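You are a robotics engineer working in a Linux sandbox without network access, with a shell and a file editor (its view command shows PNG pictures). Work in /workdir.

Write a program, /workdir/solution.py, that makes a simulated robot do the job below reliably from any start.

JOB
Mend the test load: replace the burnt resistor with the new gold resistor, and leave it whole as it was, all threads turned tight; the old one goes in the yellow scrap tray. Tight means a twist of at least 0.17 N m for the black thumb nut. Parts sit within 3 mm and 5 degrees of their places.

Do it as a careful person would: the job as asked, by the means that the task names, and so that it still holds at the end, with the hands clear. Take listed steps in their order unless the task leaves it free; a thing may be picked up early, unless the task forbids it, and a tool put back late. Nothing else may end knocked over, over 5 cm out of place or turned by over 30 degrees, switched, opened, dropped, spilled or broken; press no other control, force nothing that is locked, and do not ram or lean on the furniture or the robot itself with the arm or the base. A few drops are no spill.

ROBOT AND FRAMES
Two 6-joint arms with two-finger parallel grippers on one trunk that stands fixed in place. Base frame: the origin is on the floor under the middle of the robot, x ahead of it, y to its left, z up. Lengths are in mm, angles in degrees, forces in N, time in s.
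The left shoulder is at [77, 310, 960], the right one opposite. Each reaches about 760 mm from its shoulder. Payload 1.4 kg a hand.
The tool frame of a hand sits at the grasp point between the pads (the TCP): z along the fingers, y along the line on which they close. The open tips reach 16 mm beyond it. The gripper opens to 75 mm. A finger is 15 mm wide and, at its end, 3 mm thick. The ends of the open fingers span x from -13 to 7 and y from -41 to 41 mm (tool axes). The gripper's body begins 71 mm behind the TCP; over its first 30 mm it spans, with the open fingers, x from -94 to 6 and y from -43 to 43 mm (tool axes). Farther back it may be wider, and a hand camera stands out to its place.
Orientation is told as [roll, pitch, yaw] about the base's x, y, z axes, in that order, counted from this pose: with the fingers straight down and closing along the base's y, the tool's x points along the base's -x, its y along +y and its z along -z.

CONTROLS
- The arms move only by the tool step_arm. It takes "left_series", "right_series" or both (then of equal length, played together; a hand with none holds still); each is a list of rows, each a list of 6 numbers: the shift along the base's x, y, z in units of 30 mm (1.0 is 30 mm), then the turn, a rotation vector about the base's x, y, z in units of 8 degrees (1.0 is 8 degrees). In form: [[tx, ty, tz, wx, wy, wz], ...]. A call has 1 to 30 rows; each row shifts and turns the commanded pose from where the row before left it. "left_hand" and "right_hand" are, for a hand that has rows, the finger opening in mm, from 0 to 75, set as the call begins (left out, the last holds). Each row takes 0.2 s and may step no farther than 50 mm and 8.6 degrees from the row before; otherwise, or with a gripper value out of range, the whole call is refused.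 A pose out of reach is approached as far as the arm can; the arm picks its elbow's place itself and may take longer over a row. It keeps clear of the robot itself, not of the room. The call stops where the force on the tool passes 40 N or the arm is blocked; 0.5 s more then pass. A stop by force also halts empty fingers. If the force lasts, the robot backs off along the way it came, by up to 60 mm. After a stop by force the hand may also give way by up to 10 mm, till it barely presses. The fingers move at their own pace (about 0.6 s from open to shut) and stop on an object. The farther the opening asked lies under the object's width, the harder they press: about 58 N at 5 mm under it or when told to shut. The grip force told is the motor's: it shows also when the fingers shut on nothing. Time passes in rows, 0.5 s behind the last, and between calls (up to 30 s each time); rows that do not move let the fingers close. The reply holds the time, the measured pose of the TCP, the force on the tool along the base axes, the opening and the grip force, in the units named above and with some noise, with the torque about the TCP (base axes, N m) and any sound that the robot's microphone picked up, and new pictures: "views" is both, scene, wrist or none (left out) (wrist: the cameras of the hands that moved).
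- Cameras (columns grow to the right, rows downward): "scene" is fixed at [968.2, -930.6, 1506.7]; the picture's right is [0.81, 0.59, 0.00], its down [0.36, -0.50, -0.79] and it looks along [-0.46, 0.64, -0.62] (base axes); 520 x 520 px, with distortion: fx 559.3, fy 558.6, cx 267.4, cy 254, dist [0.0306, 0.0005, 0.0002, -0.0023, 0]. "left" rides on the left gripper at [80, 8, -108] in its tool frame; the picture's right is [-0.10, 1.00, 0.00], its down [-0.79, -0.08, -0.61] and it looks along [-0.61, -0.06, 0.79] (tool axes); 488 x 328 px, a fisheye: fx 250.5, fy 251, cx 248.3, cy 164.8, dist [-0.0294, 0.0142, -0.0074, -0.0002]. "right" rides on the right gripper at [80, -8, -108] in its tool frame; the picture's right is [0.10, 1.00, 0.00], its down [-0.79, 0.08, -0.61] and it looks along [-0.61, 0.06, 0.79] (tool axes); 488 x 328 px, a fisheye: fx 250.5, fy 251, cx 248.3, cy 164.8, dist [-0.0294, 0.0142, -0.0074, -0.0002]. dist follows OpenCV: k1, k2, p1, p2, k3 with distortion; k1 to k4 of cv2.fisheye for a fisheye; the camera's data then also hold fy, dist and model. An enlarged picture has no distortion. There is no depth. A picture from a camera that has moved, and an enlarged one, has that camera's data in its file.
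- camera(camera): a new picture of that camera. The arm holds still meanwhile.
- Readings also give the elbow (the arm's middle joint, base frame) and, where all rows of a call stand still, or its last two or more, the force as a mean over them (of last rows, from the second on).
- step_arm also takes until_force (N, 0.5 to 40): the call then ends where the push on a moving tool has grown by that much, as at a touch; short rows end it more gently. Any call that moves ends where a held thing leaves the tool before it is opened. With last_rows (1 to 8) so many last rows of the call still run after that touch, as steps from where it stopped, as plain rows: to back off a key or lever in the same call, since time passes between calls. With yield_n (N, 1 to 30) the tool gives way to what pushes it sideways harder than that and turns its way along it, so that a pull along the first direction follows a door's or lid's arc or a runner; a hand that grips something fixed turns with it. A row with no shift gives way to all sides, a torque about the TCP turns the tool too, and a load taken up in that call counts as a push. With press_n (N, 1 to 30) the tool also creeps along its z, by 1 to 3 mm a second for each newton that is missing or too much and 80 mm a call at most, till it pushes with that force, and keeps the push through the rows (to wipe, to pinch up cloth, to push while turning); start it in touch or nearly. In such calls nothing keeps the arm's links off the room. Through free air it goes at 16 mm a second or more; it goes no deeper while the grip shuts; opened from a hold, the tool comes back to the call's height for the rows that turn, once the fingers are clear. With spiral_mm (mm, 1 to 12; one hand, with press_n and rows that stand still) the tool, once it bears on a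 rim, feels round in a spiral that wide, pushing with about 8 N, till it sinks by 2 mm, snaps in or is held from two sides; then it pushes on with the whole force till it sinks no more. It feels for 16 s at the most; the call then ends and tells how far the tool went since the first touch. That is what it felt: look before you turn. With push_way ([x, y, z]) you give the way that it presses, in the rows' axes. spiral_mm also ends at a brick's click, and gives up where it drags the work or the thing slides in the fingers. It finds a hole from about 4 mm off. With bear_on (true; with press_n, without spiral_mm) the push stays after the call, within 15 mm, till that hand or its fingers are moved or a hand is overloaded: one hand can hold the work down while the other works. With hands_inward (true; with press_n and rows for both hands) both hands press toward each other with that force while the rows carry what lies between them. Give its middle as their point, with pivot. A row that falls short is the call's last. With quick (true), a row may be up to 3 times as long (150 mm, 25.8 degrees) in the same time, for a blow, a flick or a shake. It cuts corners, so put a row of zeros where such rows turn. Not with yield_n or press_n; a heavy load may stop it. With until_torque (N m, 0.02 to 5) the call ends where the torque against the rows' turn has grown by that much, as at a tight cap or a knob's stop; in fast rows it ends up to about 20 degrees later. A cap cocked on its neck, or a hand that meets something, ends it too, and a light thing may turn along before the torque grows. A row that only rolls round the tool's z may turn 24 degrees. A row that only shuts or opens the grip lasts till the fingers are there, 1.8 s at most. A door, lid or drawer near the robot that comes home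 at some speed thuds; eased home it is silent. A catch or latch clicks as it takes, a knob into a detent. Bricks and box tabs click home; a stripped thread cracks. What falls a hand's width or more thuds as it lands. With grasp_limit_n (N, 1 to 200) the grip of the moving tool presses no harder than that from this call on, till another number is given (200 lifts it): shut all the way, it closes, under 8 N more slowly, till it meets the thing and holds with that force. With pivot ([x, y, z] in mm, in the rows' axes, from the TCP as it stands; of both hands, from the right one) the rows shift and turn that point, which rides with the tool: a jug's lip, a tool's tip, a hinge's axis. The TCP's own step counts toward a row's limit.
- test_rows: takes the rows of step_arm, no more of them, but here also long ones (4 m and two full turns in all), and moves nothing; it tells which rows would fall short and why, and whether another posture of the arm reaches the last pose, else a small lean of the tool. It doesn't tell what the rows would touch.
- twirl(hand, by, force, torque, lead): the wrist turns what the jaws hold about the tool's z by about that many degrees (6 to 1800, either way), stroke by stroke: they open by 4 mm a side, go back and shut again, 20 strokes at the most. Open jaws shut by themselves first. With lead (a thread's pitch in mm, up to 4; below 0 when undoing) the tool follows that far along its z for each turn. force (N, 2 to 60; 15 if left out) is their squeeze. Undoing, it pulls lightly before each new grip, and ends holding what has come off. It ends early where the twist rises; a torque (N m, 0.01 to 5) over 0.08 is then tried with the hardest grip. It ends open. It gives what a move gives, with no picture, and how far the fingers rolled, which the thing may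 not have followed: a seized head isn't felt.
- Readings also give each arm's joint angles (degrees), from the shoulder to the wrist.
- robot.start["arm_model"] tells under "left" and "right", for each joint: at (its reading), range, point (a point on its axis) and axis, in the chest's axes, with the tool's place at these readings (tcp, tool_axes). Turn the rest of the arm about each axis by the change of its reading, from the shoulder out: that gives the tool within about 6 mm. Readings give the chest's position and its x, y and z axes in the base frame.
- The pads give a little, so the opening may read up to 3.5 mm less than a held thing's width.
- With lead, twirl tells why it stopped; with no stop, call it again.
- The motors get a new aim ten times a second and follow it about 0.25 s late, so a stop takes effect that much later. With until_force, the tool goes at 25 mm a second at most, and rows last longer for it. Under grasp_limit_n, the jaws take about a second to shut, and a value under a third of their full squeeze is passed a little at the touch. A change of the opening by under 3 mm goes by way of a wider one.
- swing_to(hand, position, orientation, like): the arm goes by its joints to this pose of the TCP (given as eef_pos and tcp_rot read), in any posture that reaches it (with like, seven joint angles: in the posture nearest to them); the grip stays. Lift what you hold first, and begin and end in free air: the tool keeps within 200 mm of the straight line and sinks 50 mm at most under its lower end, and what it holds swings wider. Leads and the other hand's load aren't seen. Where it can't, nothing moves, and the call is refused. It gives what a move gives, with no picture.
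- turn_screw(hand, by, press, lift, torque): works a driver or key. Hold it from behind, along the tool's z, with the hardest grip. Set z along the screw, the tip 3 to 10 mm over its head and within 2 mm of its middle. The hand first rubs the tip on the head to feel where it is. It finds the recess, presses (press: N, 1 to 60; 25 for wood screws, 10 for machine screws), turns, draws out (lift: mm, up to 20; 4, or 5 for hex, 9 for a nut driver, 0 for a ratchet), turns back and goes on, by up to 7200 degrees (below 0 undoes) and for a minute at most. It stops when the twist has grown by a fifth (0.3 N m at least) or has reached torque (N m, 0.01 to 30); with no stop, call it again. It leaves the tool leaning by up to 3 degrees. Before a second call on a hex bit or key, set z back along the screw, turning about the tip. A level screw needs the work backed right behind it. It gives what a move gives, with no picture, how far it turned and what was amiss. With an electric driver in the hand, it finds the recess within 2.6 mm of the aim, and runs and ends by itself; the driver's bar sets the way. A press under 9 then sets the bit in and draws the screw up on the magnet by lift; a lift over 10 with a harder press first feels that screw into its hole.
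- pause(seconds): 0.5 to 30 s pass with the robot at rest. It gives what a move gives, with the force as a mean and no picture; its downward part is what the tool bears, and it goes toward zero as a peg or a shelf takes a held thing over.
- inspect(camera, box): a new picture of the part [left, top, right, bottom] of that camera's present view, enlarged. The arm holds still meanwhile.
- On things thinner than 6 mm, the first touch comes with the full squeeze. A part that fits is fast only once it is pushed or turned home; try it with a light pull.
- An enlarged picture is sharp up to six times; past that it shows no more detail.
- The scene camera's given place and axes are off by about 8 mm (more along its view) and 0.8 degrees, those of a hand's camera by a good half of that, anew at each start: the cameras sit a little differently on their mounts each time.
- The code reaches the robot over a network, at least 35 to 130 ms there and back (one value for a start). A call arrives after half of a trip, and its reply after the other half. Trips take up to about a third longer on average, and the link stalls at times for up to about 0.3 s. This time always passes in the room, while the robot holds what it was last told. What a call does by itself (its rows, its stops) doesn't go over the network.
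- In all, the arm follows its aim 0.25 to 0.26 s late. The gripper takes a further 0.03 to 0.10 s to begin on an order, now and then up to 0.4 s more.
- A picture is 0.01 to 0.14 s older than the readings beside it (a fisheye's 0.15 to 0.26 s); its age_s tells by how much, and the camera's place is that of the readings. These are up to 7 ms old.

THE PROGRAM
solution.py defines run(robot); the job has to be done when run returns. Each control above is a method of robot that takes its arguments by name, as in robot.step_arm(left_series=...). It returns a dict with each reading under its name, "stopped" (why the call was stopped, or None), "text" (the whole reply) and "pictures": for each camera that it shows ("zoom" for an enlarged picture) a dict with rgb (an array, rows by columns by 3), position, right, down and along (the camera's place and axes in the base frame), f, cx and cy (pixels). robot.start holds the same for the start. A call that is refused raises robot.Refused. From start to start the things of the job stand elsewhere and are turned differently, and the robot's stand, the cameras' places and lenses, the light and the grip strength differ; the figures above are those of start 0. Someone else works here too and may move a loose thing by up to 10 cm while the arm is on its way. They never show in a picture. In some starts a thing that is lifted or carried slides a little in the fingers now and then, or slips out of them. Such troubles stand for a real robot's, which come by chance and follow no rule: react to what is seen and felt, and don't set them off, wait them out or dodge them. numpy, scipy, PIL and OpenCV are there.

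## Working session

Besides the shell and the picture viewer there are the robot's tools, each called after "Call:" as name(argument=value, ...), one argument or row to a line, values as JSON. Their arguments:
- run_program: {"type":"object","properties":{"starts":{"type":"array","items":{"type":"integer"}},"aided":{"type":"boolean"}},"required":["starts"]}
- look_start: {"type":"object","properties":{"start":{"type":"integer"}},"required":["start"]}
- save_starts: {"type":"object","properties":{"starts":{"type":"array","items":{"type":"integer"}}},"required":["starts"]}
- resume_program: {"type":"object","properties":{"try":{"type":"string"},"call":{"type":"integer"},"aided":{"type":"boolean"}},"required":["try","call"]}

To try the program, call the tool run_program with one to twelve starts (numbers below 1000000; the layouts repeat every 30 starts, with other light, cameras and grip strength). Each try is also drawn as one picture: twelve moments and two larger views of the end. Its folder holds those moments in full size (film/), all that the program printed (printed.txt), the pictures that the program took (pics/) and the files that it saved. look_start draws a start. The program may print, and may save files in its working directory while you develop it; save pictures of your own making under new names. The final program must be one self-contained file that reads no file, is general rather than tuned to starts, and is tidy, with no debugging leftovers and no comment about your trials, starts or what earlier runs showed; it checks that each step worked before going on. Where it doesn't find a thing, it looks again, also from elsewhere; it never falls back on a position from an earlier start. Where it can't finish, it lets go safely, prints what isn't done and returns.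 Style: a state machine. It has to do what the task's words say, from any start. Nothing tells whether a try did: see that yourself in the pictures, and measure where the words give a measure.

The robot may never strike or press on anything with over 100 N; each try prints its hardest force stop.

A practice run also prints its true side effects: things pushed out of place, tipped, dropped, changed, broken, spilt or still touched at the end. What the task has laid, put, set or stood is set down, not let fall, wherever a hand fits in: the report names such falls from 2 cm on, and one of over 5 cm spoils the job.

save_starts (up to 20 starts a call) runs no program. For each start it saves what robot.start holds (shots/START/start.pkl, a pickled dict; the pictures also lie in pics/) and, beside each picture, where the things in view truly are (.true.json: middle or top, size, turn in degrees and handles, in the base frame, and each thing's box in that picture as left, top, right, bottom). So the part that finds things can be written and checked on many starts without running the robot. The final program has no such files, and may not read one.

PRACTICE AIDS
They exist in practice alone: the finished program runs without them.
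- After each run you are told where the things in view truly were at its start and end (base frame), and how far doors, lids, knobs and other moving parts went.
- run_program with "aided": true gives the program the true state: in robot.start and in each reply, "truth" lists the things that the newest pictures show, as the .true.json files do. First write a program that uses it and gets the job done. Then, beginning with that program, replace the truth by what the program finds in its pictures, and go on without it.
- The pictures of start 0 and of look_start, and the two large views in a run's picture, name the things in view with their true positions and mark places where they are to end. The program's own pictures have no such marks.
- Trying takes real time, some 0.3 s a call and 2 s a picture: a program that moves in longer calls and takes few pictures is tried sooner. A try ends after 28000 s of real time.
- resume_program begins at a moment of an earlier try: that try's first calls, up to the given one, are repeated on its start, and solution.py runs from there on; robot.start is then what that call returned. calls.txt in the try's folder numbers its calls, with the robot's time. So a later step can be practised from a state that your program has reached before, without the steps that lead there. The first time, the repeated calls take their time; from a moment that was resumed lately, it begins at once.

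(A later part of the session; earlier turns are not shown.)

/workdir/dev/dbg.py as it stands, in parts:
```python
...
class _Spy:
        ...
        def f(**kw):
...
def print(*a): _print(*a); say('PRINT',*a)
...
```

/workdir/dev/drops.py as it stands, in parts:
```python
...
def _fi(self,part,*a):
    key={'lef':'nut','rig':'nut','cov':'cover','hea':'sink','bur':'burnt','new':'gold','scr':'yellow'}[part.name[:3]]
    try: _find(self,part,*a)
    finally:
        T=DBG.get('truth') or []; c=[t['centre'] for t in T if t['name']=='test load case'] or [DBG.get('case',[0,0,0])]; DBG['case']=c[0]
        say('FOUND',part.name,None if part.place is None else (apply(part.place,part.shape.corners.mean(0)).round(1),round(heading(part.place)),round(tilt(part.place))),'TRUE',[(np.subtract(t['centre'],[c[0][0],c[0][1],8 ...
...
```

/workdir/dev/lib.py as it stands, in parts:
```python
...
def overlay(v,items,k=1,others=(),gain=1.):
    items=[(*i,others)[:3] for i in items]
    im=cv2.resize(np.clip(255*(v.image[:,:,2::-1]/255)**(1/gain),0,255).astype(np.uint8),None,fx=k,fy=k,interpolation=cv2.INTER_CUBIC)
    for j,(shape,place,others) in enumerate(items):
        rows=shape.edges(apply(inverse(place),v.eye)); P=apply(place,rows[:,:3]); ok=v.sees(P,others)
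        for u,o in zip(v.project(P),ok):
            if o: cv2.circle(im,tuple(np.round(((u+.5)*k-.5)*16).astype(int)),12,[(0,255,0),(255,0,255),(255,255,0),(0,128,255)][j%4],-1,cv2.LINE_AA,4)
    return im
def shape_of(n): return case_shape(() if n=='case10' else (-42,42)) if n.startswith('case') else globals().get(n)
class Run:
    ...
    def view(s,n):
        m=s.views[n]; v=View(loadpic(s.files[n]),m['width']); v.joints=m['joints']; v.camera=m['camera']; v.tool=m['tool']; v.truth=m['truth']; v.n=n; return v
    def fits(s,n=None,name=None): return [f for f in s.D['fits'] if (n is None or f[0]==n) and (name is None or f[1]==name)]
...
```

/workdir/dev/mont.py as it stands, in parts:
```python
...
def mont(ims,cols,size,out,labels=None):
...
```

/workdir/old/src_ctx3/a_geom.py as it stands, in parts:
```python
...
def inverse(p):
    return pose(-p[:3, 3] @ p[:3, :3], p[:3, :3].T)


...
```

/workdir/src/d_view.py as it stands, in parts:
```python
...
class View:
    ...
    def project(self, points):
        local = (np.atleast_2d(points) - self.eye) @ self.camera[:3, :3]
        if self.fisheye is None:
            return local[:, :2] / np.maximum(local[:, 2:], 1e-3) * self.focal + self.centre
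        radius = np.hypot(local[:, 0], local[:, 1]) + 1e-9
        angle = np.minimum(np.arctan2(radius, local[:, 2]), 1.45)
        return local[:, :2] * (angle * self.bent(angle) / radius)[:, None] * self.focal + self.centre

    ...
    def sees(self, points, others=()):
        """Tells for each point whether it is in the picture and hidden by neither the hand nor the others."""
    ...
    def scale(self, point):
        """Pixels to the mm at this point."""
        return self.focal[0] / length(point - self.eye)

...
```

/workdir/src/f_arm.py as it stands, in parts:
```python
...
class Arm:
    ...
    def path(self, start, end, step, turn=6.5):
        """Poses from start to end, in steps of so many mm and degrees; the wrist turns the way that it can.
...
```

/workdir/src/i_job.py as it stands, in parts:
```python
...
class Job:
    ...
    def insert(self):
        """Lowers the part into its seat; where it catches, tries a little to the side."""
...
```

```bash
cd /workdir; for d in runs/01[1-6]_*; do f=$d/log.txt; [ -f $f ] || continue; awk -v d=$d '/STATE/{s=$0} /STOP/{print d, s; print "    ", $0}' $f | cut -c1-220; done | head -60
```

```text
runs/011_start28 
     [100 167.7] STOP stopped in row 10 (left hand): the force on the tool passed its limit at 40 N (the readings are from after the stop); the commanded pose is now the me
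runs/011_start28 
     [104 176.1] STOP stopped in row 10 (left hand): the force on the tool passed its limit at 42 N (the readings are from after the stop); the commanded pose is now the me
runs/011_start28 
     [106 184.5] STOP stopped in row 10 (left hand): the force on the tool passed its limit at 40 N (the readings are from after the stop); the commanded pose is now the me
runs/011_start28 
     [108 192.6] STOP stopped in row 10 (left hand): the force on the tool passed its limit at 40 N (the readings are from after the stop); the commanded pose is now the me
runs/011_start28 
     [196 332.4] STOP stopped in row 3 (left hand): the force on the tool passed its limit at 41 N (the readings are from after the stop); the commanded pose is now the mea
runs/011_start28 
     [198 334.8] STOP stopped in row 2 (left hand): the force on the tool passed its limit at 43 N (the readings are from after the stop); the commanded pose is now the mea
runs/012_start2 [582 789.0] STATE press_home | fit the new resistor tries 3.5
     [623 830.6] STOP stopped in row 2 (left hand): the force on the tool passed its limit at 40 N (the readings are from after the stop); the commanded pose is now the measured one
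runs/013_start28 [12 17.0] STATE begin | exp tries 0
     [44 67.8] STOP stopped in row 27 (left hand): the torque grew by the amount asked; the commanded pose is now the measured one
runs/013_start28 [12 17.0] STATE begin | exp tries 0
     [69 92.7] STOP stopped in row 10 (left hand): the torque grew by the amount asked; the commanded pose is now the measured one
runs/013_start28 [12 17.0] STATE begin | exp tries 0
     [94 116.2] STOP stopped in row 6 (left hand): the torque grew by the amount asked; the commanded pose is now the measured one
runs/013_start28 [12 17.0] STATE begin | exp tries 0
     [119 142.6] STOP stopped in row 15 (left hand): the torque grew by the amount asked; the commanded pose is now the measured one
runs/014_start3 [565 885.6] STATE recover | fit the left thumb nut tries 1.5
     [566 886.7] STOP stopped in row 2 (left hand): the held thing left the tool; the commanded pose is now the measured one
runs/014_start7 [283 483.6] STATE carry | put the burnt resistor in the scrap tray tries 0.25
     [284 485.4] STOP stopped in row 7 (left hand): the held thing left the tool; the commanded pose is now the measured one
runs/015_start13 [316 531.3] STATE carry | fit the new resistor tries 0.25
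     [318 533.7] STOP stopped in row 8 (left hand): the held thing left the tool; the commanded pose is now the measured one
runs/015_start4 [363 595.6] STATE carry | fit the new resistor tries 0.5
     [365 602.5] STOP stopped in row 25 (left hand): the held thing left the tool; the commanded pose is now the measured one
runs/015_start8 [454 725.2] STATE carry | fit the cover tries 1.5
     [456 729.7] STOP stopped in row 17 (left hand): the held thing left the tool; the commanded pose is now the measured one
```

```bash
cd /workdir; for s in 6 3 16; do echo "== $s"; grep -E "DROP|FOUND|Could not|Not done|CAP" runs/016_start$s/log.txt | grep -v "forced drop" | sed 's/PRINT Could not//; s/array//; s/  */ /g' | cut -c1-150; done
```

```text
== 6
[17 21.0] FOUND scrap tray (([ 5.7, -179.3, 16.2]), 1, 0) TRUE [([0.0, -175.0, 21.0], -90.0, 0)]
[20 24.4] FOUND new resistor (([ 47. , 208.3, 18. ]), -176, 0) TRUE [([48.0, 209.0, 18.0], -86.0, 0)]
[188 366.5] DROP cover from [ -2.62 208.59 76.53] tilt 3.15
[201 382.1] FOUND cover (([ -3.9, 225.3, 29.5]), -7, 17) TRUE [([-7.0, 225.0, 32.0], -98.0, 16)]
[223 412.3] DROP cover from [ -1.78 392.32 32.27] tilt 1.57
[236 428.5] FOUND cover (([ -0.6, 393.5, 11.1]), -1, 0) TRUE [([-4.0, 392.0, 12.0], -91.0, 0)]
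[265 470.2] DROP heat sink from [-56.51 213.8 72.57] tilt 0.75
[278 485.0] FOUND heat sink (([-56.8, 216.4, 16.6]), -64, 0) TRUE [([-59.0, 216.0, 16.0], 27.0, 0)]
[296 508.1] DROP heat sink from [-57.97 215.57 33.73] tilt 0.56
[309 522.9] FOUND heat sink (([-57.3, 216.3, 16.9]), -66, 0) TRUE [([-60.0, 215.0, 16.0], 24.0, 0)]
[328 546.8] DROP heat sink from [-64.31 227.55 32.41] tilt 4.26
[348 570.0] FOUND heat sink (([-63.4, 224.3, 15.3]), -60, 0) TRUE [([-65.0, 223.0, 16.0], 30.0, 0)]
[367 595.1] DROP heat sink from [-76.68 293.64 31.52] tilt 4.97
[382 612.9] FOUND heat sink (([-79.5, 292.1, 19.5]), -27, 4) TRUE [([-82.0, 294.0, 12.0], 64.0, 15)]
[409 653.4] DROP heat sink from [-83.88 375.8 30.29] tilt 6.4
[422 669.7] FOUND heat sink (([-76. , 379.8, 13.6]), -14, 6) TRUE [([-86.0, 374.0, 9.0], 77.0, 5)]
[477 747.7] DROP burnt resistor from [ -42.07 -145.96 78.5 ] tilt 13.95
[490 761.4] FOUND burnt resistor (([-17.5, -89.7, -10.6]), -33, 33) TRUE [([-141.0, -195.0, 9.0], 164.0, 90)]
[492 765.7] put the burnt resistor in the scrap tray: there is no way to take hold of the burnt resistor
[501 773.2] FOUND burnt resistor (([-20.7, 70.9, 53.5]), -6, 20) TRUE [([-141.0, -195.0, 9.0], 164.0, 90)]
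[506 781.7] put the burnt resistor in the scrap tray: the burnt resistor does not show where it should be
[516 795.5] put the burnt resistor in the scrap tray: the burnt resistor does not show where it should be
[526 809.4] put the burnt resistor in the scrap tray: the burnt resistor does not show where it should be
[536 822.7] put the burnt resistor in the scrap tray: the burnt resistor does not show where it should be
[546 836.0] put the burnt resistor in the scrap tray: the burnt resistor does not show where it should be
[556 849.6] put the burnt resistor in the scrap tray: the burnt resistor does not show where it should be
[572 871.8] PRINT Not done: put the burnt resistor in the scrap tray; fit the new resistor; fit the heat sink; fit the cover; fit the left thumb nut; 
== 3
[16 20.9] FOUND scrap tray (([ 4. , -180.6, 16.2]), 1, 0) TRUE [([0.0, -175.0, 21.0], -90.0, 0)]
[19 24.6] FOUND new resistor (([-84.8, 157.6, 6.3]), -8, 0) TRUE [([-87.0, 158.0, 18.0], 82.0, 0)]
[234 421.6] DROP heat sink from [-1.66 39.19 81.44] tilt 4.85
[251 441.5] FOUND heat sink (([-12.9, 32.9, 52.8]), 31, 8) TRUE [([-13.0, 35.0, 54.0], -59.0, 7)]
[270 469.8] DROP heat sink from [-12.92 82.71 89.01] tilt 8.38
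[283 484.8] FOUND heat sink (([155.5, 544.9, 12.4]), 89, 0) TRUE [([-11.0, 118.0, 50.0], -83.0, 26)]
[288 492.8] take out the heat sink: the heat sink does not show where it should be
[298 509.7] take out the heat sink: the heat sink does not show where it should be
[322 551.8] take out the heat sink: the fingers do not hold the heat sink
[341 579.8] FOUND heat sink (([180.5, 547.4, 16.5]), -88, 4) TRUE [([-11.0, 118.0, 50.0], -83.0, 26)]
[346 589.3] take out the heat sink: the heat sink does not show where it should be
[355 605.0] take out the heat sink: the heat sink does not show where it should be
[364 620.8] take out the heat sink: the heat sink does not show where it should be
[373 636.6] take out the heat sink: the heat sink does not show where it should be
[376 642.1] PRINT Not done: take out the heat sink; read the labels; put the burnt resistor in the scrap tray; fit the new resistor; fit the heat sink
== 16
[15 19.9] FOUND scrap tray (([ 3.3, -182.4, 14.5]), 0, 0) TRUE [([0.0, -175.0, 21.0], -90.0, 0)]
[18 23.8] FOUND new resistor (([50.7, 4.2, 57.8]), 98, 35) TRUE [([94.0, -31.0, 15.0], -53.0, 11)]
[308 524.9] FOUND new resistor (([ 99.4, -34.5, 7.7]), 41, 8) TRUE [([94.0, -31.0, 15.0], -53.0, 10)]
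[400 649.6] DROP heat sink from [ -0.46 118.29 79.33] tilt 3.09
[414 665.3] FOUND heat sink (([ 23.6, 135.7, 27.5]), 58, 0) TRUE [([22.0, 135.0, 31.0], -32.0, 0)]
[430 690.5] DROP heat sink from [10.49 64.97 81.08] tilt 0.76
[444 706.2] FOUND heat sink (([12.8, 59.9, 41.9]), 76, 28) TRUE [([63.0, 44.0, 37.0], -23.0, 22)]
[455 724.0] fit the heat sink: there is no way to take hold of the heat sink
[482 761.2] fit the heat sink: there is no way to take hold of the heat sink
[497 780.6] fit the heat sink: there is no way to take hold of the heat sink
[512 801.0] fit the heat sink: there is no way to take hold of the heat sink
[520 810.2] fit the heat sink: there is no way to take hold of the heat sink
[530 824.8] fit the heat sink: the arm did not get where it was sent
[532 828.0] fit the heat sink: the arm did not get where it was sent
[535 832.2] PRINT Not done: fit the heat sink; fit the cover; fit the left thumb nut; fit the right thumb nut; take the hand clear
```

```bash
cd /workdir; for s in 22 28 2; do echo "== $s"; grep -E "DROP|FOUND|Could not|Not done|CAP" runs/016_start$s/log.txt | grep -v "forced drop\|scrap tray (" | sed 's/PRINT Could not//; s/array//; s/  */ /g' | cut -c1-150; done
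```

```text
== 22
[18 22.1] FOUND new resistor (([ 27. , 144.9, 10.4]), 178, 5) TRUE [([23.0, 145.0, 18.0], 89.0, 0)]
[263 454.1] DROP burnt resistor from [ -43.73 -149.72 76.44] tilt 14.28
[276 467.2] FOUND burnt resistor (([ 15.4, -168.3, 26.4]), -33, 8) TRUE [([19.0, -168.0, 22.0], 57.0, 0)]
[329 544.9] DROP new resistor from [ 8.72 30.85 80.35] tilt 10.58
[343 558.5] FOUND new resistor (([ -4. , -12.6, 49.4]), 1, 90) TRUE [([5.0, -20.0, 29.0], 90.0, 136)]
[348 572.2] fit the new resistor: the new resistor does not show where it should be
[373 615.7] FOUND new resistor (([ -2.7, -16.9, 47.3]), 0, 90) TRUE [([5.0, -20.0, 29.0], 90.0, 136)]
[393 653.7] FOUND new resistor (([ -4.5, -16.7, 47.7]), 0, 90) TRUE [([5.0, -20.0, 29.0], 90.0, 136)]
[417 695.4] FOUND new resistor (([ -4.5, -16.3, 48.8]), 0, 90) TRUE [([5.0, -20.0, 29.0], 90.0, 136)]
[422 709.8] fit the new resistor: the new resistor does not show where it should be
[447 753.1] FOUND new resistor (([ -5.4, -14.1, 50.6]), 0, 90) TRUE [([5.0, -20.0, 29.0], 90.0, 136)]
[459 782.0] fit the new resistor: a pose on the way is out of reach
[468 791.6] FOUND new resistor (([ -1.9, -17. , 44.6]), 2, 89) TRUE [([5.0, -20.0, 29.0], 90.0, 136)]
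[492 839.8] fit the new resistor: the fingers do not hold the new resistor
[504 863.8] fit the new resistor: the new resistor does not show where it should be
[522 897.6] fit the new resistor: the fingers do not hold the new resistor
[535 917.3] PRINT Not done: fit the new resistor; fit the heat sink; fit the cover; fit the left thumb nut; fit the right thumb nut; take the hand cle
== 28
[18 22.9] FOUND new resistor (([-85.4, -93.4, 18. ]), -91, 0) TRUE [([-87.0, -90.0, 18.0], 178.0, 0)]
[312 521.2] DROP new resistor from [-17.12 -18.43 65.7 ] tilt 10.93
[326 535.3] FOUND new resistor (([-10.8, 17.3, 23.5]), 0, 71) TRUE [([-13.0, 19.0, 29.0], 91.0, 159)]
[328 539.1] fit the new resistor: there is no way to take hold of the new resistor
[342 560.7] fit the new resistor: there is no way to take hold of the new resistor
[352 569.2] FOUND new resistor (([-4.2, 17.9, 16.8]), 3, 68) TRUE [([-13.0, 19.0, 29.0], 91.0, 159)]
[354 572.8] fit the new resistor: there is no way to take hold of the new resistor
[364 581.4] FOUND new resistor (([-5.5, 17.6, 17.9]), 3, 68) TRUE [([-13.0, 19.0, 29.0], 91.0, 159)]
[366 585.0] fit the new resistor: there is no way to take hold of the new resistor
[373 593.1] fit the new resistor: there is no way to take hold of the new resistor
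[380 601.6] fit the new resistor: there is no way to take hold of the new resistor
[390 608.9] FOUND new resistor (([-3.9, 17. , 17.5]), 3, 68) TRUE [([-13.0, 19.0, 29.0], 91.0, 159)]
[392 613.6] fit the new resistor: there is no way to take hold of the new resistor
[397 620.7] PRINT Not done: fit the new resistor; fit the heat sink; fit the cover; fit the left thumb nut; fit the right thumb nut; take the hand cle
== 2
[19 28.0] FOUND new resistor (([-46.4, 166.8, 18. ]), 9, 0) TRUE [([-45.0, 167.0, 18.0], 99.0, 0)]
[209 420.3] DROP cover from [ -3.68 121.08 79.11] tilt 4.19
[222 435.6] FOUND cover (([ -0. , 137.8, 48.3]), -2, 20) TRUE [([2.0, 140.0, 52.0], -91.0, 20)]
[242 464.6] DROP cover from [ -3.49 303.14 42.89] tilt 8.41
[255 480.6] FOUND cover (([ -4. , 304.2, 12.6]), -1, 3) TRUE [([-2.0, 303.0, 17.0], -91.0, 3)]
[275 507.1] DROP cover from [ -6.55 354.02 27.1 ] tilt 1.57
[288 523.3] FOUND cover (([ -6.1, 354.9, 8.5]), 29, 0) TRUE [([-4.0, 353.0, 12.0], -61.0, 0)]
[456 758.7] DROP new resistor from [ 1. 115.03 77.65] tilt 1.22
[474 778.0] FOUND new resistor (([ 123.6, -241.9, 5.5]), -17, 93) TRUE [([-47.0, 118.0, 36.0], 23.0, 90)]
[476 782.1] fit the new resistor: there is no way to take hold of the new resistor
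[485 791.9] FOUND new resistor (([ 92.7, -202.7, 61.9]), -10, 83) TRUE [([-47.0, 118.0, 36.0], 23.0, 90)]
[487 796.6] fit the new resistor: there is no way to take hold of the new resistor
[519 832.6] FOUND new resistor (([-30.6, 91.2, -4.2]), -60, 83) TRUE [([-47.0, 118.0, 36.0], 23.0, 90)]
[521 838.5] fit the new resistor: there is no way to take hold of the new resistor
[550 873.2] FOUND new resistor (([-31.6, 89.6, -3.8]), -60, 84) TRUE [([-47.0, 118.0, 36.0], 23.0, 90)]
[552 880.1] fit the new resistor: there is no way to take hold of the new resistor
[580 913.3] FOUND new resistor (([-32.2, 89.7, -2.6]), -61, 83) TRUE [([-47.0, 118.0, 36.0], 23.0, 90)]
[582 918.9] fit the new resistor: there is no way to take hold of the new resistor
[610 951.4] FOUND new resistor (([-50.8, 126.4, 47.9]), -66, 88) TRUE [([-47.0, 118.0, 36.0], 23.0, 90)]
[626 984.5] fit the new resistor: the new resistor does not show where it should be
[635 1002.2] fit the new resistor: the new resistor does not show where it should be
[640 1010.3] PRINT Not done: fit the new resistor; fit the heat sink; fit the cover; fit the left thumb nut; fit the right thumb nut; take the hand cl
```

```bash
cd /workdir; for s in 10 18 29; do echo "== $s"; grep -E "DROP|FOUND|Could not|Not done|CAP" runs/016_start$s/log.txt | grep -v "forced drop\|scrap tray (" | sed 's/PRINT Could not//; s/array//; s/  */ /g' | cut -c1-150; done
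```

```text
== 10
[18 24.4] FOUND new resistor (([-74.8, 220.6, 18. ]), 12, 0) TRUE [([-72.0, 220.0, 18.0], -78.0, 0)]
[301 536.6] DROP new resistor from [-14.74 26.03 80.34] tilt 18.18
[315 552.0] FOUND new resistor (([-17.8, -19.4, 27.7]), -18, 85) TRUE [([-23.0, -16.0, 37.0], 73.0, 165)]
[360 619.4] fit the new resistor: the fingers met something
[375 645.7] fit the new resistor: the fingers met something
[389 672.0] fit the new resistor: the fingers met something
[515 858.2] fit the new resistor: the fingers met something
[586 1041.5] PRINT Not done: fit the new resistor; fit the heat sink; fit the cover; fit the left thumb nut; fit the right thumb nut; take the hand cl
== 18
[23 31.1] FOUND new resistor (([ 0.5, 255.1, 15.6]), 9, 90) TRUE [([3.0, 257.0, 9.0], 142.0, 90)]
[28 47.5] find the new resistor and lay it face up: the new resistor does not show where it should be
[33 56.3] FOUND new resistor (([ 71.5, 320. , 21.6]), 11, 89) TRUE [([77.0, 322.0, 9.0], 101.0, 90)]
[68 104.8] FOUND new resistor (([-30.3, 188. , 26.6]), 0, 90) TRUE [([-27.0, 188.0, 17.0], 117.0, 90)]
[78 129.0] FOUND new resistor (([-30. , 187.9, 26.7]), 0, 89) TRUE [([-27.0, 188.0, 17.0], 117.0, 90)]
[88 153.3] FOUND new resistor (([-30.1, 187.7, 27. ]), 0, 90) TRUE [([-27.0, 188.0, 17.0], 117.0, 90)]
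[98 178.1] FOUND new resistor (([-29.8, 188.6, 26.8]), 0, 90) TRUE [([-27.0, 188.0, 17.0], 117.0, 90)]
[108 202.7] FOUND new resistor (([-30.1, 188. , 26.9]), 0, 90) TRUE [([-27.0, 188.0, 17.0], 117.0, 90)]
[118 227.8] FOUND new resistor (([-30.2, 187.9, 26.9]), 0, 90) TRUE [([-27.0, 188.0, 17.0], 117.0, 90)]
[128 251.8] FOUND new resistor (([-29.7, 187.2, 26.5]), 0, 89) TRUE [([-27.0, 188.0, 17.0], 117.0, 90)]
[138 276.4] FOUND new resistor (([-30.2, 187.5, 26.5]), -1, 90) TRUE [([-27.0, 188.0, 17.0], 117.0, 90)]
[148 301.4] FOUND new resistor (([-30.1, 187.8, 26.8]), 0, 90) TRUE [([-27.0, 188.0, 17.0], 117.0, 90)]
[158 324.9] FOUND new resistor (([-29.9, 187.3, 26.6]), 0, 90) TRUE [([-27.0, 188.0, 17.0], 117.0, 90)]
[168 348.6] FOUND new resistor (([-29.9, 187.5, 26.9]), 0, 90) TRUE [([-27.0, 188.0, 17.0], 117.0, 90)]
[175 369.3] FOUND new resistor (([-30. , 188. , 26.5]), -1, 90) TRUE [([-27.0, 188.0, 17.0], 117.0, 90)]
[185 393.5] FOUND new resistor (([-28.6, 187.3, 24.7]), 0, 89) TRUE [([-27.0, 188.0, 17.0], 117.0, 90)]
[195 418.8] FOUND new resistor (([-28.6, 187.1, 24.4]), 0, 89) TRUE [([-27.0, 188.0, 17.0], 117.0, 90)]
[205 443.9] FOUND new resistor (([-30.1, 187.2, 26.4]), 0, 89) TRUE [([-27.0, 188.0, 17.0], 117.0, 90)]
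[212 464.4] FOUND new resistor (([-29.9, 187.4, 26.3]), 0, 90) TRUE [([-27.0, 188.0, 17.0], 117.0, 90)]
[222 490.1] FOUND new resistor (([-30.1, 187.2, 26.9]), 0, 89) TRUE [([-27.0, 188.0, 17.0], 117.0, 90)]
[229 511.4] FOUND new resistor (([-29.6, 188. , 26.3]), 0, 89) TRUE [([-27.0, 188.0, 17.0], 117.0, 90)]
[239 536.7] FOUND new resistor (([-29.1, 187.4, 25.1]), 0, 89) TRUE [([-27.0, 188.0, 17.0], 117.0, 90)]
[249 562.2] FOUND new resistor (([-29.5, 187.2, 26.2]), 0, 89) TRUE [([-27.0, 188.0, 17.0], 117.0, 90)]
[259 587.7] FOUND new resistor (([-29.6, 187.2, 25.8]), 0, 89) TRUE [([-27.0, 188.0, 17.0], 117.0, 90)]
[269 612.9] FOUND new resistor (([-29.4, 187.5, 25.3]), 0, 89) TRUE [([-27.0, 188.0, 17.0], 117.0, 90)]
[279 638.9] FOUND new resistor (([-29.9, 188.2, 26.7]), 0, 90) TRUE [([-27.0, 188.0, 17.0], 117.0, 90)]
[286 660.1] FOUND new resistor (([-29.6, 188.1, 26.3]), 0, 89) TRUE [([-27.0, 188.0, 17.0], 117.0, 90)]
[296 684.9] FOUND new resistor (([-30. , 187.4, 26.7]), 0, 90) TRUE [([-27.0, 188.0, 17.0], 117.0, 90)]
[306 710.4] FOUND new resistor (([-27.7, 187.8, 22.8]), 0, 89) TRUE [([-27.0, 188.0, 17.0], 117.0, 90)]
[342 768.7] FOUND new resistor (([-77.2, 167.8, 18. ]), 122, 0) TRUE [([-79.0, 167.0, 18.0], 32.0, 0)]
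[673 1346.5] DROP new resistor from [-10.49 85.57 79.71] tilt 0.35
[687 1361.3] FOUND new resistor (([-7.8, 84.1, 59. ]), -1, 0) TRUE [([-9.0, 85.0, 62.0], -90.0, 0)]
[705 1385.9] DROP new resistor from [-6.28 54.73 77.88] tilt 1.1
[719 1401.0] FOUND new resistor (([-23.2, 7.9, 42.7]), -27, 82) TRUE [([-19.0, 6.0, 35.0], -173.0, 82)]
[763 1470.9] fit the new resistor: the fingers met something
[777 1498.8] fit the new resistor: the fingers met something
 if DBG.get('clock',0)>CAP or _os.path.exists('/workdir/tmp/ABORT') or _os.path.exists('ABORT'): raise RuntimeError('aborted')
 if DBG.get('clock',0)>CAP or _os.path.exists('/workdir/tmp/ABORT') or _os.path.exists('ABORT'): raise RuntimeError('aborted')
== 29
[18 21.8] FOUND new resistor (([-48.1, 134.2, 18. ]), -16, 0) TRUE [([-48.0, 134.0, 18.0], 74.0, 0)]
[363 586.4] DROP heat sink from [ 0.01 258.69 73.39] tilt 1.6
[376 600.4] FOUND heat sink (([ 1.7, 258.5, -4.2]), 86, 7) TRUE [([0.0, 261.0, 12.0], -7.0, 14)]
[378 604.2] fit the heat sink: there is no way to take hold of the heat sink
[411 648.0] DROP heat sink from [ 0.45 210.59 70.36] tilt 13.19
[424 662.5] FOUND heat sink (([ -3.2, 205.7, 13.3]), 64, 0) TRUE [([-2.0, 210.0, 16.0], -26.0, 0)]
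[441 685.0] DROP heat sink from [ -8.24 216.17 41.42] tilt 0.79
[454 700.2] FOUND heat sink (([ -8.3, 216.1, 14.7]), 72, 0) TRUE [([-9.0, 215.0, 16.0], -18.0, 0)]
[472 722.6] DROP heat sink from [ -4.58 265.64 30.86] tilt 1.5
[485 737.8] FOUND heat sink (([ -6.2, 266.2, 7.8]), 85, 0) TRUE [([-6.0, 265.0, 8.0], -6.0, 0)]
[502 762.2] DROP heat sink from [-67.84 351.16 47.97] tilt 0.37
[515 776.7] FOUND heat sink (([-70.8, 353.8, 10.5]), -22, 3) TRUE [([-71.0, 352.0, 10.0], 68.0, 2)]
[536 808.7] DROP heat sink from [ -6.94 534.73 52.87] tilt 3.1
[549 824.2] FOUND heat sink (([ -3.4, 551.1, 11.8]), -84, 0) TRUE [([-4.0, 548.0, 8.0], 6.0, 0)]
 if DBG.get('clock',0)>CAP or _os.path.exists('/workdir/tmp/ABORT') or _os.path.exists('ABORT'): raise RuntimeError('aborted')
 if DBG.get('clock',0)>CAP or _os.path.exists('/workdir/tmp/ABORT') or _os.path.exists('ABORT'): raise RuntimeError('aborted')
```

```bash
cd /workdir; cat dev/mont.py; cat > dev/vs.py <<'E'
import sys; sys.path.insert(0,'/workdir/dev')
from lib import *
# vs.py cols size gain run:n ... (best fit only)
cols,sz,gain=int(sys.argv[1]),int(sys.argv[2]),float(sys.argv[3]); ims=[]; names=[]; RS={}
for a in sys.argv[4:]:
    r,n=a.split(':'); r=r if '_' in r else '016_start'+r; R=RS.setdefault(r,None) or Run(r); RS[r]=R
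    n=max(k for k in R.views if k<=int(n)); v=R.view(n); fs=[f for f in R.fits(n) if shape_of(f[1])]
    if fs: v.tool=fs[-1][6]@inverse(v.camera)@v.tool; v.camera=fs[-1][6]
    fs=sorted(fs,key=lambda f:-f[4]*f[5])[:1]
    ims.append(overlay(v,[(shape_of(f[1]),f[3],[(shape_of(n),p) for n,p in f[8]]) for f in fs],2 if v.image.shape[0]<400 else 1,gain=gain)); names.append(f'{r[9:]}:{n}'+''.join(' %.2f'%f[4] for f in fs))
mont(ims,cols,(sz,int(sz*.8)),'tmp/a.jpg',names)
E
grep -E "^\[(35[5-9]|36[0-9]) " runs/016_start0/log.txt | cut -c1-140 | grep -v " at " | head -30; python -c "
import sys; sys.path.insert(0,'dev')
from lib import *
for s,a,b in((0,355,372),(5,172,190),(14,480,495),(3,270,284),(16,430,445),(6,477,491),(22,330,344),(28,313,327),(2,457,475),(10,302,316),(18,706,720)):
    R=Run(f'016_start{s}'); print(s,[(n,'F' if R.view(n).fisheye is not None else 'z') for n in R.views if a<=n<=b])
"
```

```text
import cv2,numpy as np,sys
def mont(ims,cols,size,out,labels=None):
    o=[]
    for i,im in enumerate(ims):
        if isinstance(im,str):
            lab=im.split('/')[-1][:-4]; im=cv2.imread(im)
        else: lab=labels[i] if labels else ''
        h,w=im.shape[:2]; s=min(size[0]/w,size[1]/h)
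        im=cv2.resize(im,(int(w*s),int(h*s)),interpolation=cv2.INTER_CUBIC if s>1 else cv2.INTER_AREA)
        c=np.zeros((size[1],size[0],3),np.uint8); c[:im.shape[0],:im.shape[1]]=im
        cv2.putText(c,str(lab),(4,16),0,0.5,(0,255,255),1); o.append(c)
    while len(o)%cols: o.append(o[0]*0)
    cv2.imwrite(out,np.vstack([np.hstack(o[i:i+cols]) for i in range(0,len(o),cols)]),[cv2.IMWRITE_JPEG_QUALITY,92])
if __name__=='__main__':
    mont(sys.argv[4:],int(sys.argv[1]),(int(sys.argv[2]),int(sys.argv[3])),'/workdir/tmp/a.jpg')
[355 637.1] PRINT Could not take off the right thumb nut: forced drop
[355 637.1] STATE recover | take off the right thumb nut tries 1
[358 640.1] STATE begin | take off the right thumb nut tries 1
[358 640.1] STATE take_out | take off the right thumb nut tries 1.25
[360 642.6]   fit NUT [-49.25 140.06 117.63] [ -0.14 -14.1    4.57] d [-1.66  3.04 -0.83] sup 0.15 17
[361 642.6]   fit NUT [-57.67 141.66 113.38] [  0.15 -15.87   8.71] d [-10.09   4.65  -5.08] sup 0.16 19
[364 644.7]   fit NUT [  80.57 -344.08   14.9 ] [-1.11  4.23 -0.02] d [-3.43 -0.08  6.9 ] sup 0.2 31
[364 644.7]   fit NUT [  87.32 -357.26    9.26] [-1.29  1.53 -3.15] d [-5.41  4.36  9.26] sup 0.24 31
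[364 644.7]   fit NUT [  75.67 -342.66   13.71] [-12.18  26.92   0.03] d [-8.33  1.34  5.71] sup 0.07 23
[364 644.7]   fit NUT [  77.47 -329.14   13.8 ] [ 7.35  3.47 -5.23] d [-6.53 14.86  5.8 ] sup 0.11 15
[364 644.7]   fit NUT [  89.61 -369.11    1.18] [-14.38  24.57   0.12] d [-3.13 -7.49  1.18] sup 0.03 21
[364 644.7]   fit NUT [  99.71 -371.08   -5.54] [ 2.06 -2.76 -5.73] d [ 6.97 -9.46 -5.54] sup 0.18 19
[364 644.7]   fit NUT [  75.87 -342.55   15.04] [-11.32  35.27  -1.09] d [0.2  0.12 1.33] sup 0.15 30
[364 644.7]   fit NUT [  77.34 -330.1    17.38] [ 6.29  6.41 -4.21] d [-0.13 -0.96  3.58] sup 0.16 24
[364 644.7]   fit NUT [  89.03 -369.46    3.74] [-12.25  33.83  -1.42] d [-0.57 -0.35  2.56] sup 0.15 30
[364 644.7]   fit NUT [ 102.78 -370.36   -4.04] [ 4.96 -5.69 -5.61] d [3.07 0.72 1.5 ] sup 0.21 24
[365 644.7]   fit NUT [ 82.15 156.39   8.03] [ 7.76 -4.03  2.23] d [10.1   0.93  0.03] sup 0.17 21
[365 644.7]   fit NUT [ 86.25 150.07   1.83] [-11.45   3.01   2.15] d [ 5.84 -3.76  1.83] sup 0.19 19
[365 644.7]   fit NUT [ 67.07 159.31  14.8 ] [ 8.96 26.8   7.15] d [-4.98  3.85  6.8 ] sup 0.2 23
[365 644.7]   fit NUT [ 80.77 155.     0.06] [-2.18 10.64  6.24] d [ 8.72 -0.45 -7.94] sup 0.2 21
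[365 644.7]   fit NUT [ 54.35 162.31  26.51] [ 8.53 30.    4.7 ] d [-26.05   8.48  26.51] sup 0.22 23
[365 644.7]   fit NUT [ 78.47 154.46   1.14] [-9.94  7.75 -4.3 ] d [-1.94  0.63  1.14] sup 0.18 20
[365 644.7]   fit NUT [ 66.16 159.44  15.58] [ 9.44 27.58  6.09] d [-0.92  0.13  0.78] sup 0.25 26
[365 644.7]   fit NUT [ 81.28 152.03   4.5 ] [-3.95 14.29  6.01] d [ 0.51 -2.97  4.44] sup 0.21 22
[365 644.7]   fit NUT [ 56.21 161.01  24.4 ] [ 9.54 29.95 10.71] d [ 1.86 -1.3  -2.11] sup 0.26 26
[365 644.7]   fit NUT [ 79.05 156.46   8.38] [-10.23   6.93  -3.45] d [0.59 2.   7.23] sup 0.2 21
[368 647.9]   fit NUT [  85.39 -343.81   14.75] [ 2.12  2.79 -1.34] d [-3.61 -0.81  6.75] sup 0.24 29
[368 647.9]   fit NUT [  96.36 -366.1     5.17] [-0.42  5.47  0.15] d [-1.05 -5.27  5.17] sup 0.21 28
[368 647.9]   fit NUT [  78.88 -332.45   14.63] [-14.43  28.85  -0.02] d [-10.12  10.55   6.63] sup 0.07 20
[368 647.9]   fit NUT [  83.98 -333.15   11.67] [ 3.37  5.34 -2.62] d [-5.02  9.85  3.67] sup 0.18 18
0 [(360, 'z'), (361, 'z'), (363, 'F'), (364, 'z'), (365, 'z'), (367, 'F'), (368, 'z'), (370, 'F'), (371, 'z'), (372, 'z')]
5 [(178, 'z'), (179, 'z'), (180, 'z'), (182, 'F'), (183, 'z'), (185, 'F'), (187, 'F'), (188, 'z'), (189, 'z')]
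14 [(485, 'z'), (486, 'z'), (487, 'z'), (489, 'F'), (490, 'z'), (492, 'F'), (493, 'z'), (494, 'z')]
3 [(279, 'z'), (280, 'z'), (282, 'F'), (283, 'z')]
16 [(439, 'z'), (440, 'z'), (441, 'z'), (443, 'F'), (444, 'z')]
6 [(486, 'z'), (487, 'z'), (489, 'F'), (490, 'z')]
22 [(338, 'z'), (339, 'z'), (340, 'z'), (342, 'F'), (343, 'z')]
28 [(321, 'z'), (322, 'z'), (323, 'z'), (325, 'F'), (326, 'z')]
2 [(465, 'z'), (466, 'z'), (467, 'z'), (469, 'F'), (471, 'F'), (473, 'F'), (474, 'z')]
10 [(310, 'z'), (311, 'z'), (312, 'z'), (314, 'F'), (315, 'z')]
18 [(714, 'z'), (715, 'z'), (716, 'z'), (718, 'F'), (719, 'z')]
```

```bash
cd /workdir; python dev/vs.py 3 600 1.2 0:363 5:182 14:489 3:282 16:443 6:489 22:342 28:325 2:469 10:314 18:718 18:68
```

```text
(no output)
```

View /workdir/tmp/a.jpg

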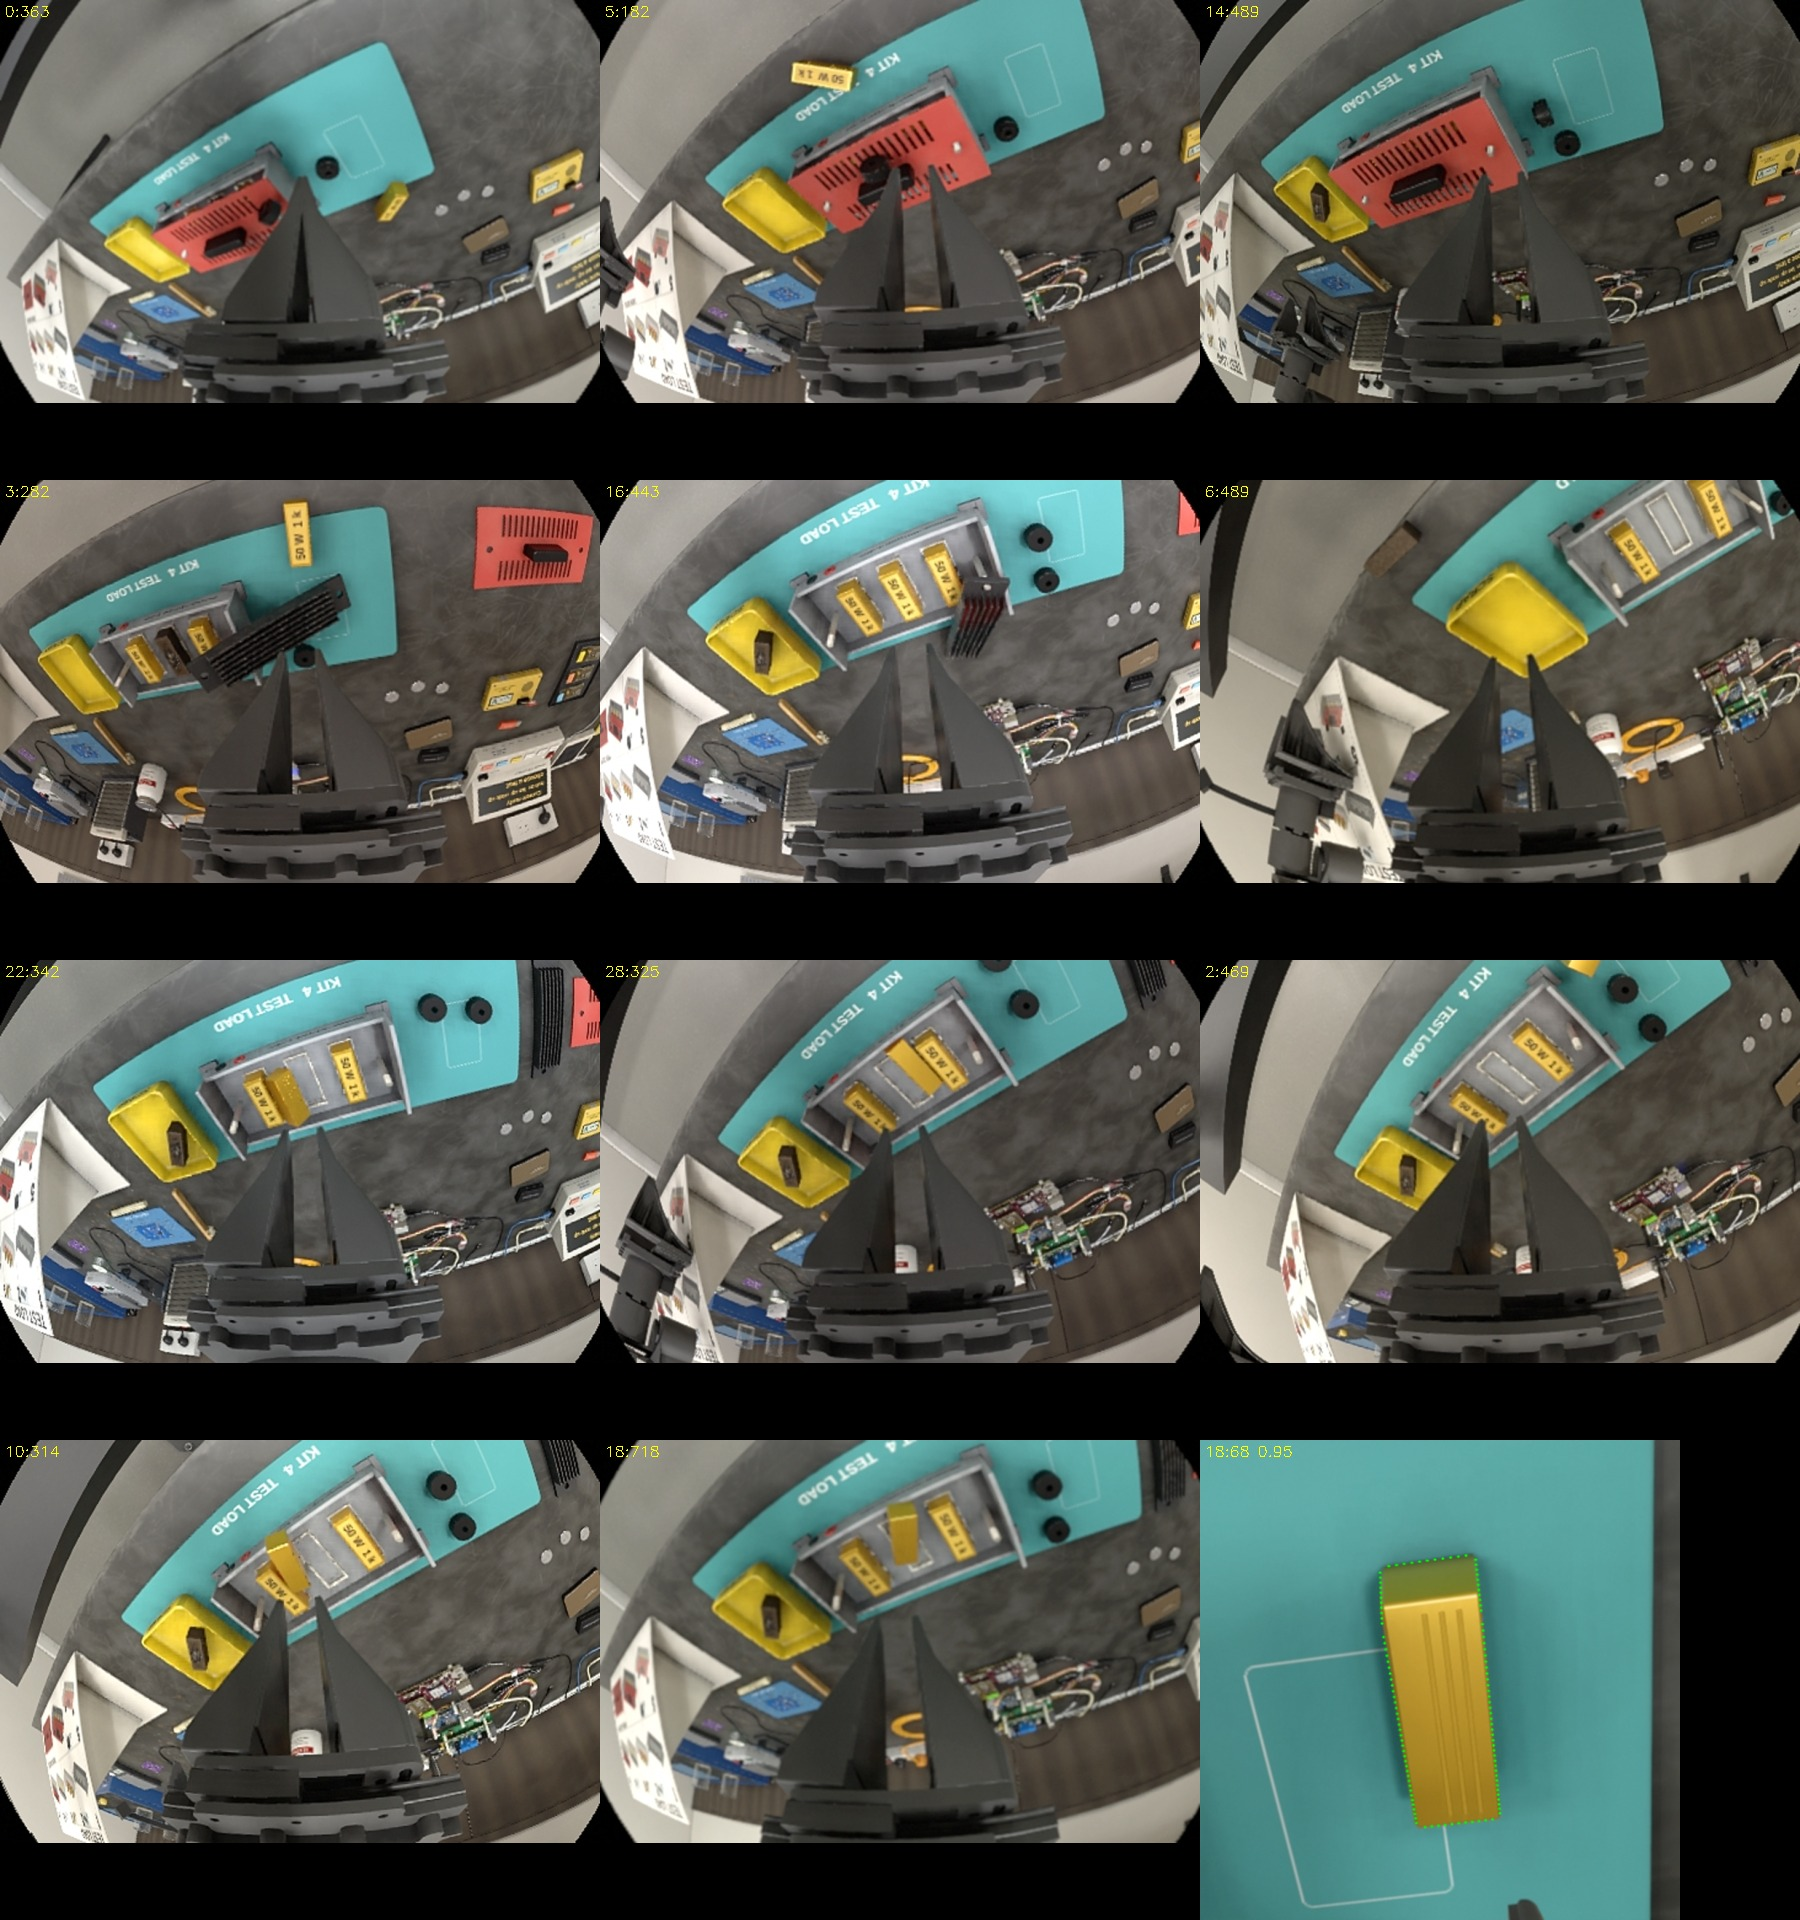

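```bash
cd /workdir; cat > /tmp/q.py <<'E'
import sys; sys.path.insert(0,'/workdir/dev')
from lib import *
ims=[];names=[]
for s,ns in ((0,(98,102,105,180,184,333,336,340)),(5,(93,96,183)),(14,(87,459,463,466,493,494,496))):
    R=Run(f'016_start{s}')
    for n in ns:
        n=max(k for k in R.views if k<=n); v=R.view(n); T=v.truth; c=[t['centre'] for t in T if t['name']=='test load case']
        c=c[0] if c else c0; c0=c
        ts=[(np.subtract(t['centre'],[c[0],c[1],800]),t['tilt']) for t in T if 'nut' in t['name']]
        ts=[(p,t) for p,t in ts if abs(p[1]+72)>3 and v.sees(p[None])[0]]
        for p,t in ts[-1:]:
            u=v.project(p)[0]; r=int(26*v.scale(p)); im=cv2.getRectSubPix(v.image[:,:,2::-1].astype(np.uint8).copy(),(2*r,2*r),tuple(map(float,u)))
            ims.append((255*(im/255)**(1/2.)).astype(np.uint8)); names.append(f'{s}:{n} t{t} {v.scale(p):.1f}')
mont(ims,6,(300,300),'tmp/a.jpg',names)
E
python /tmp/q.py
```

```text
(no output)
```

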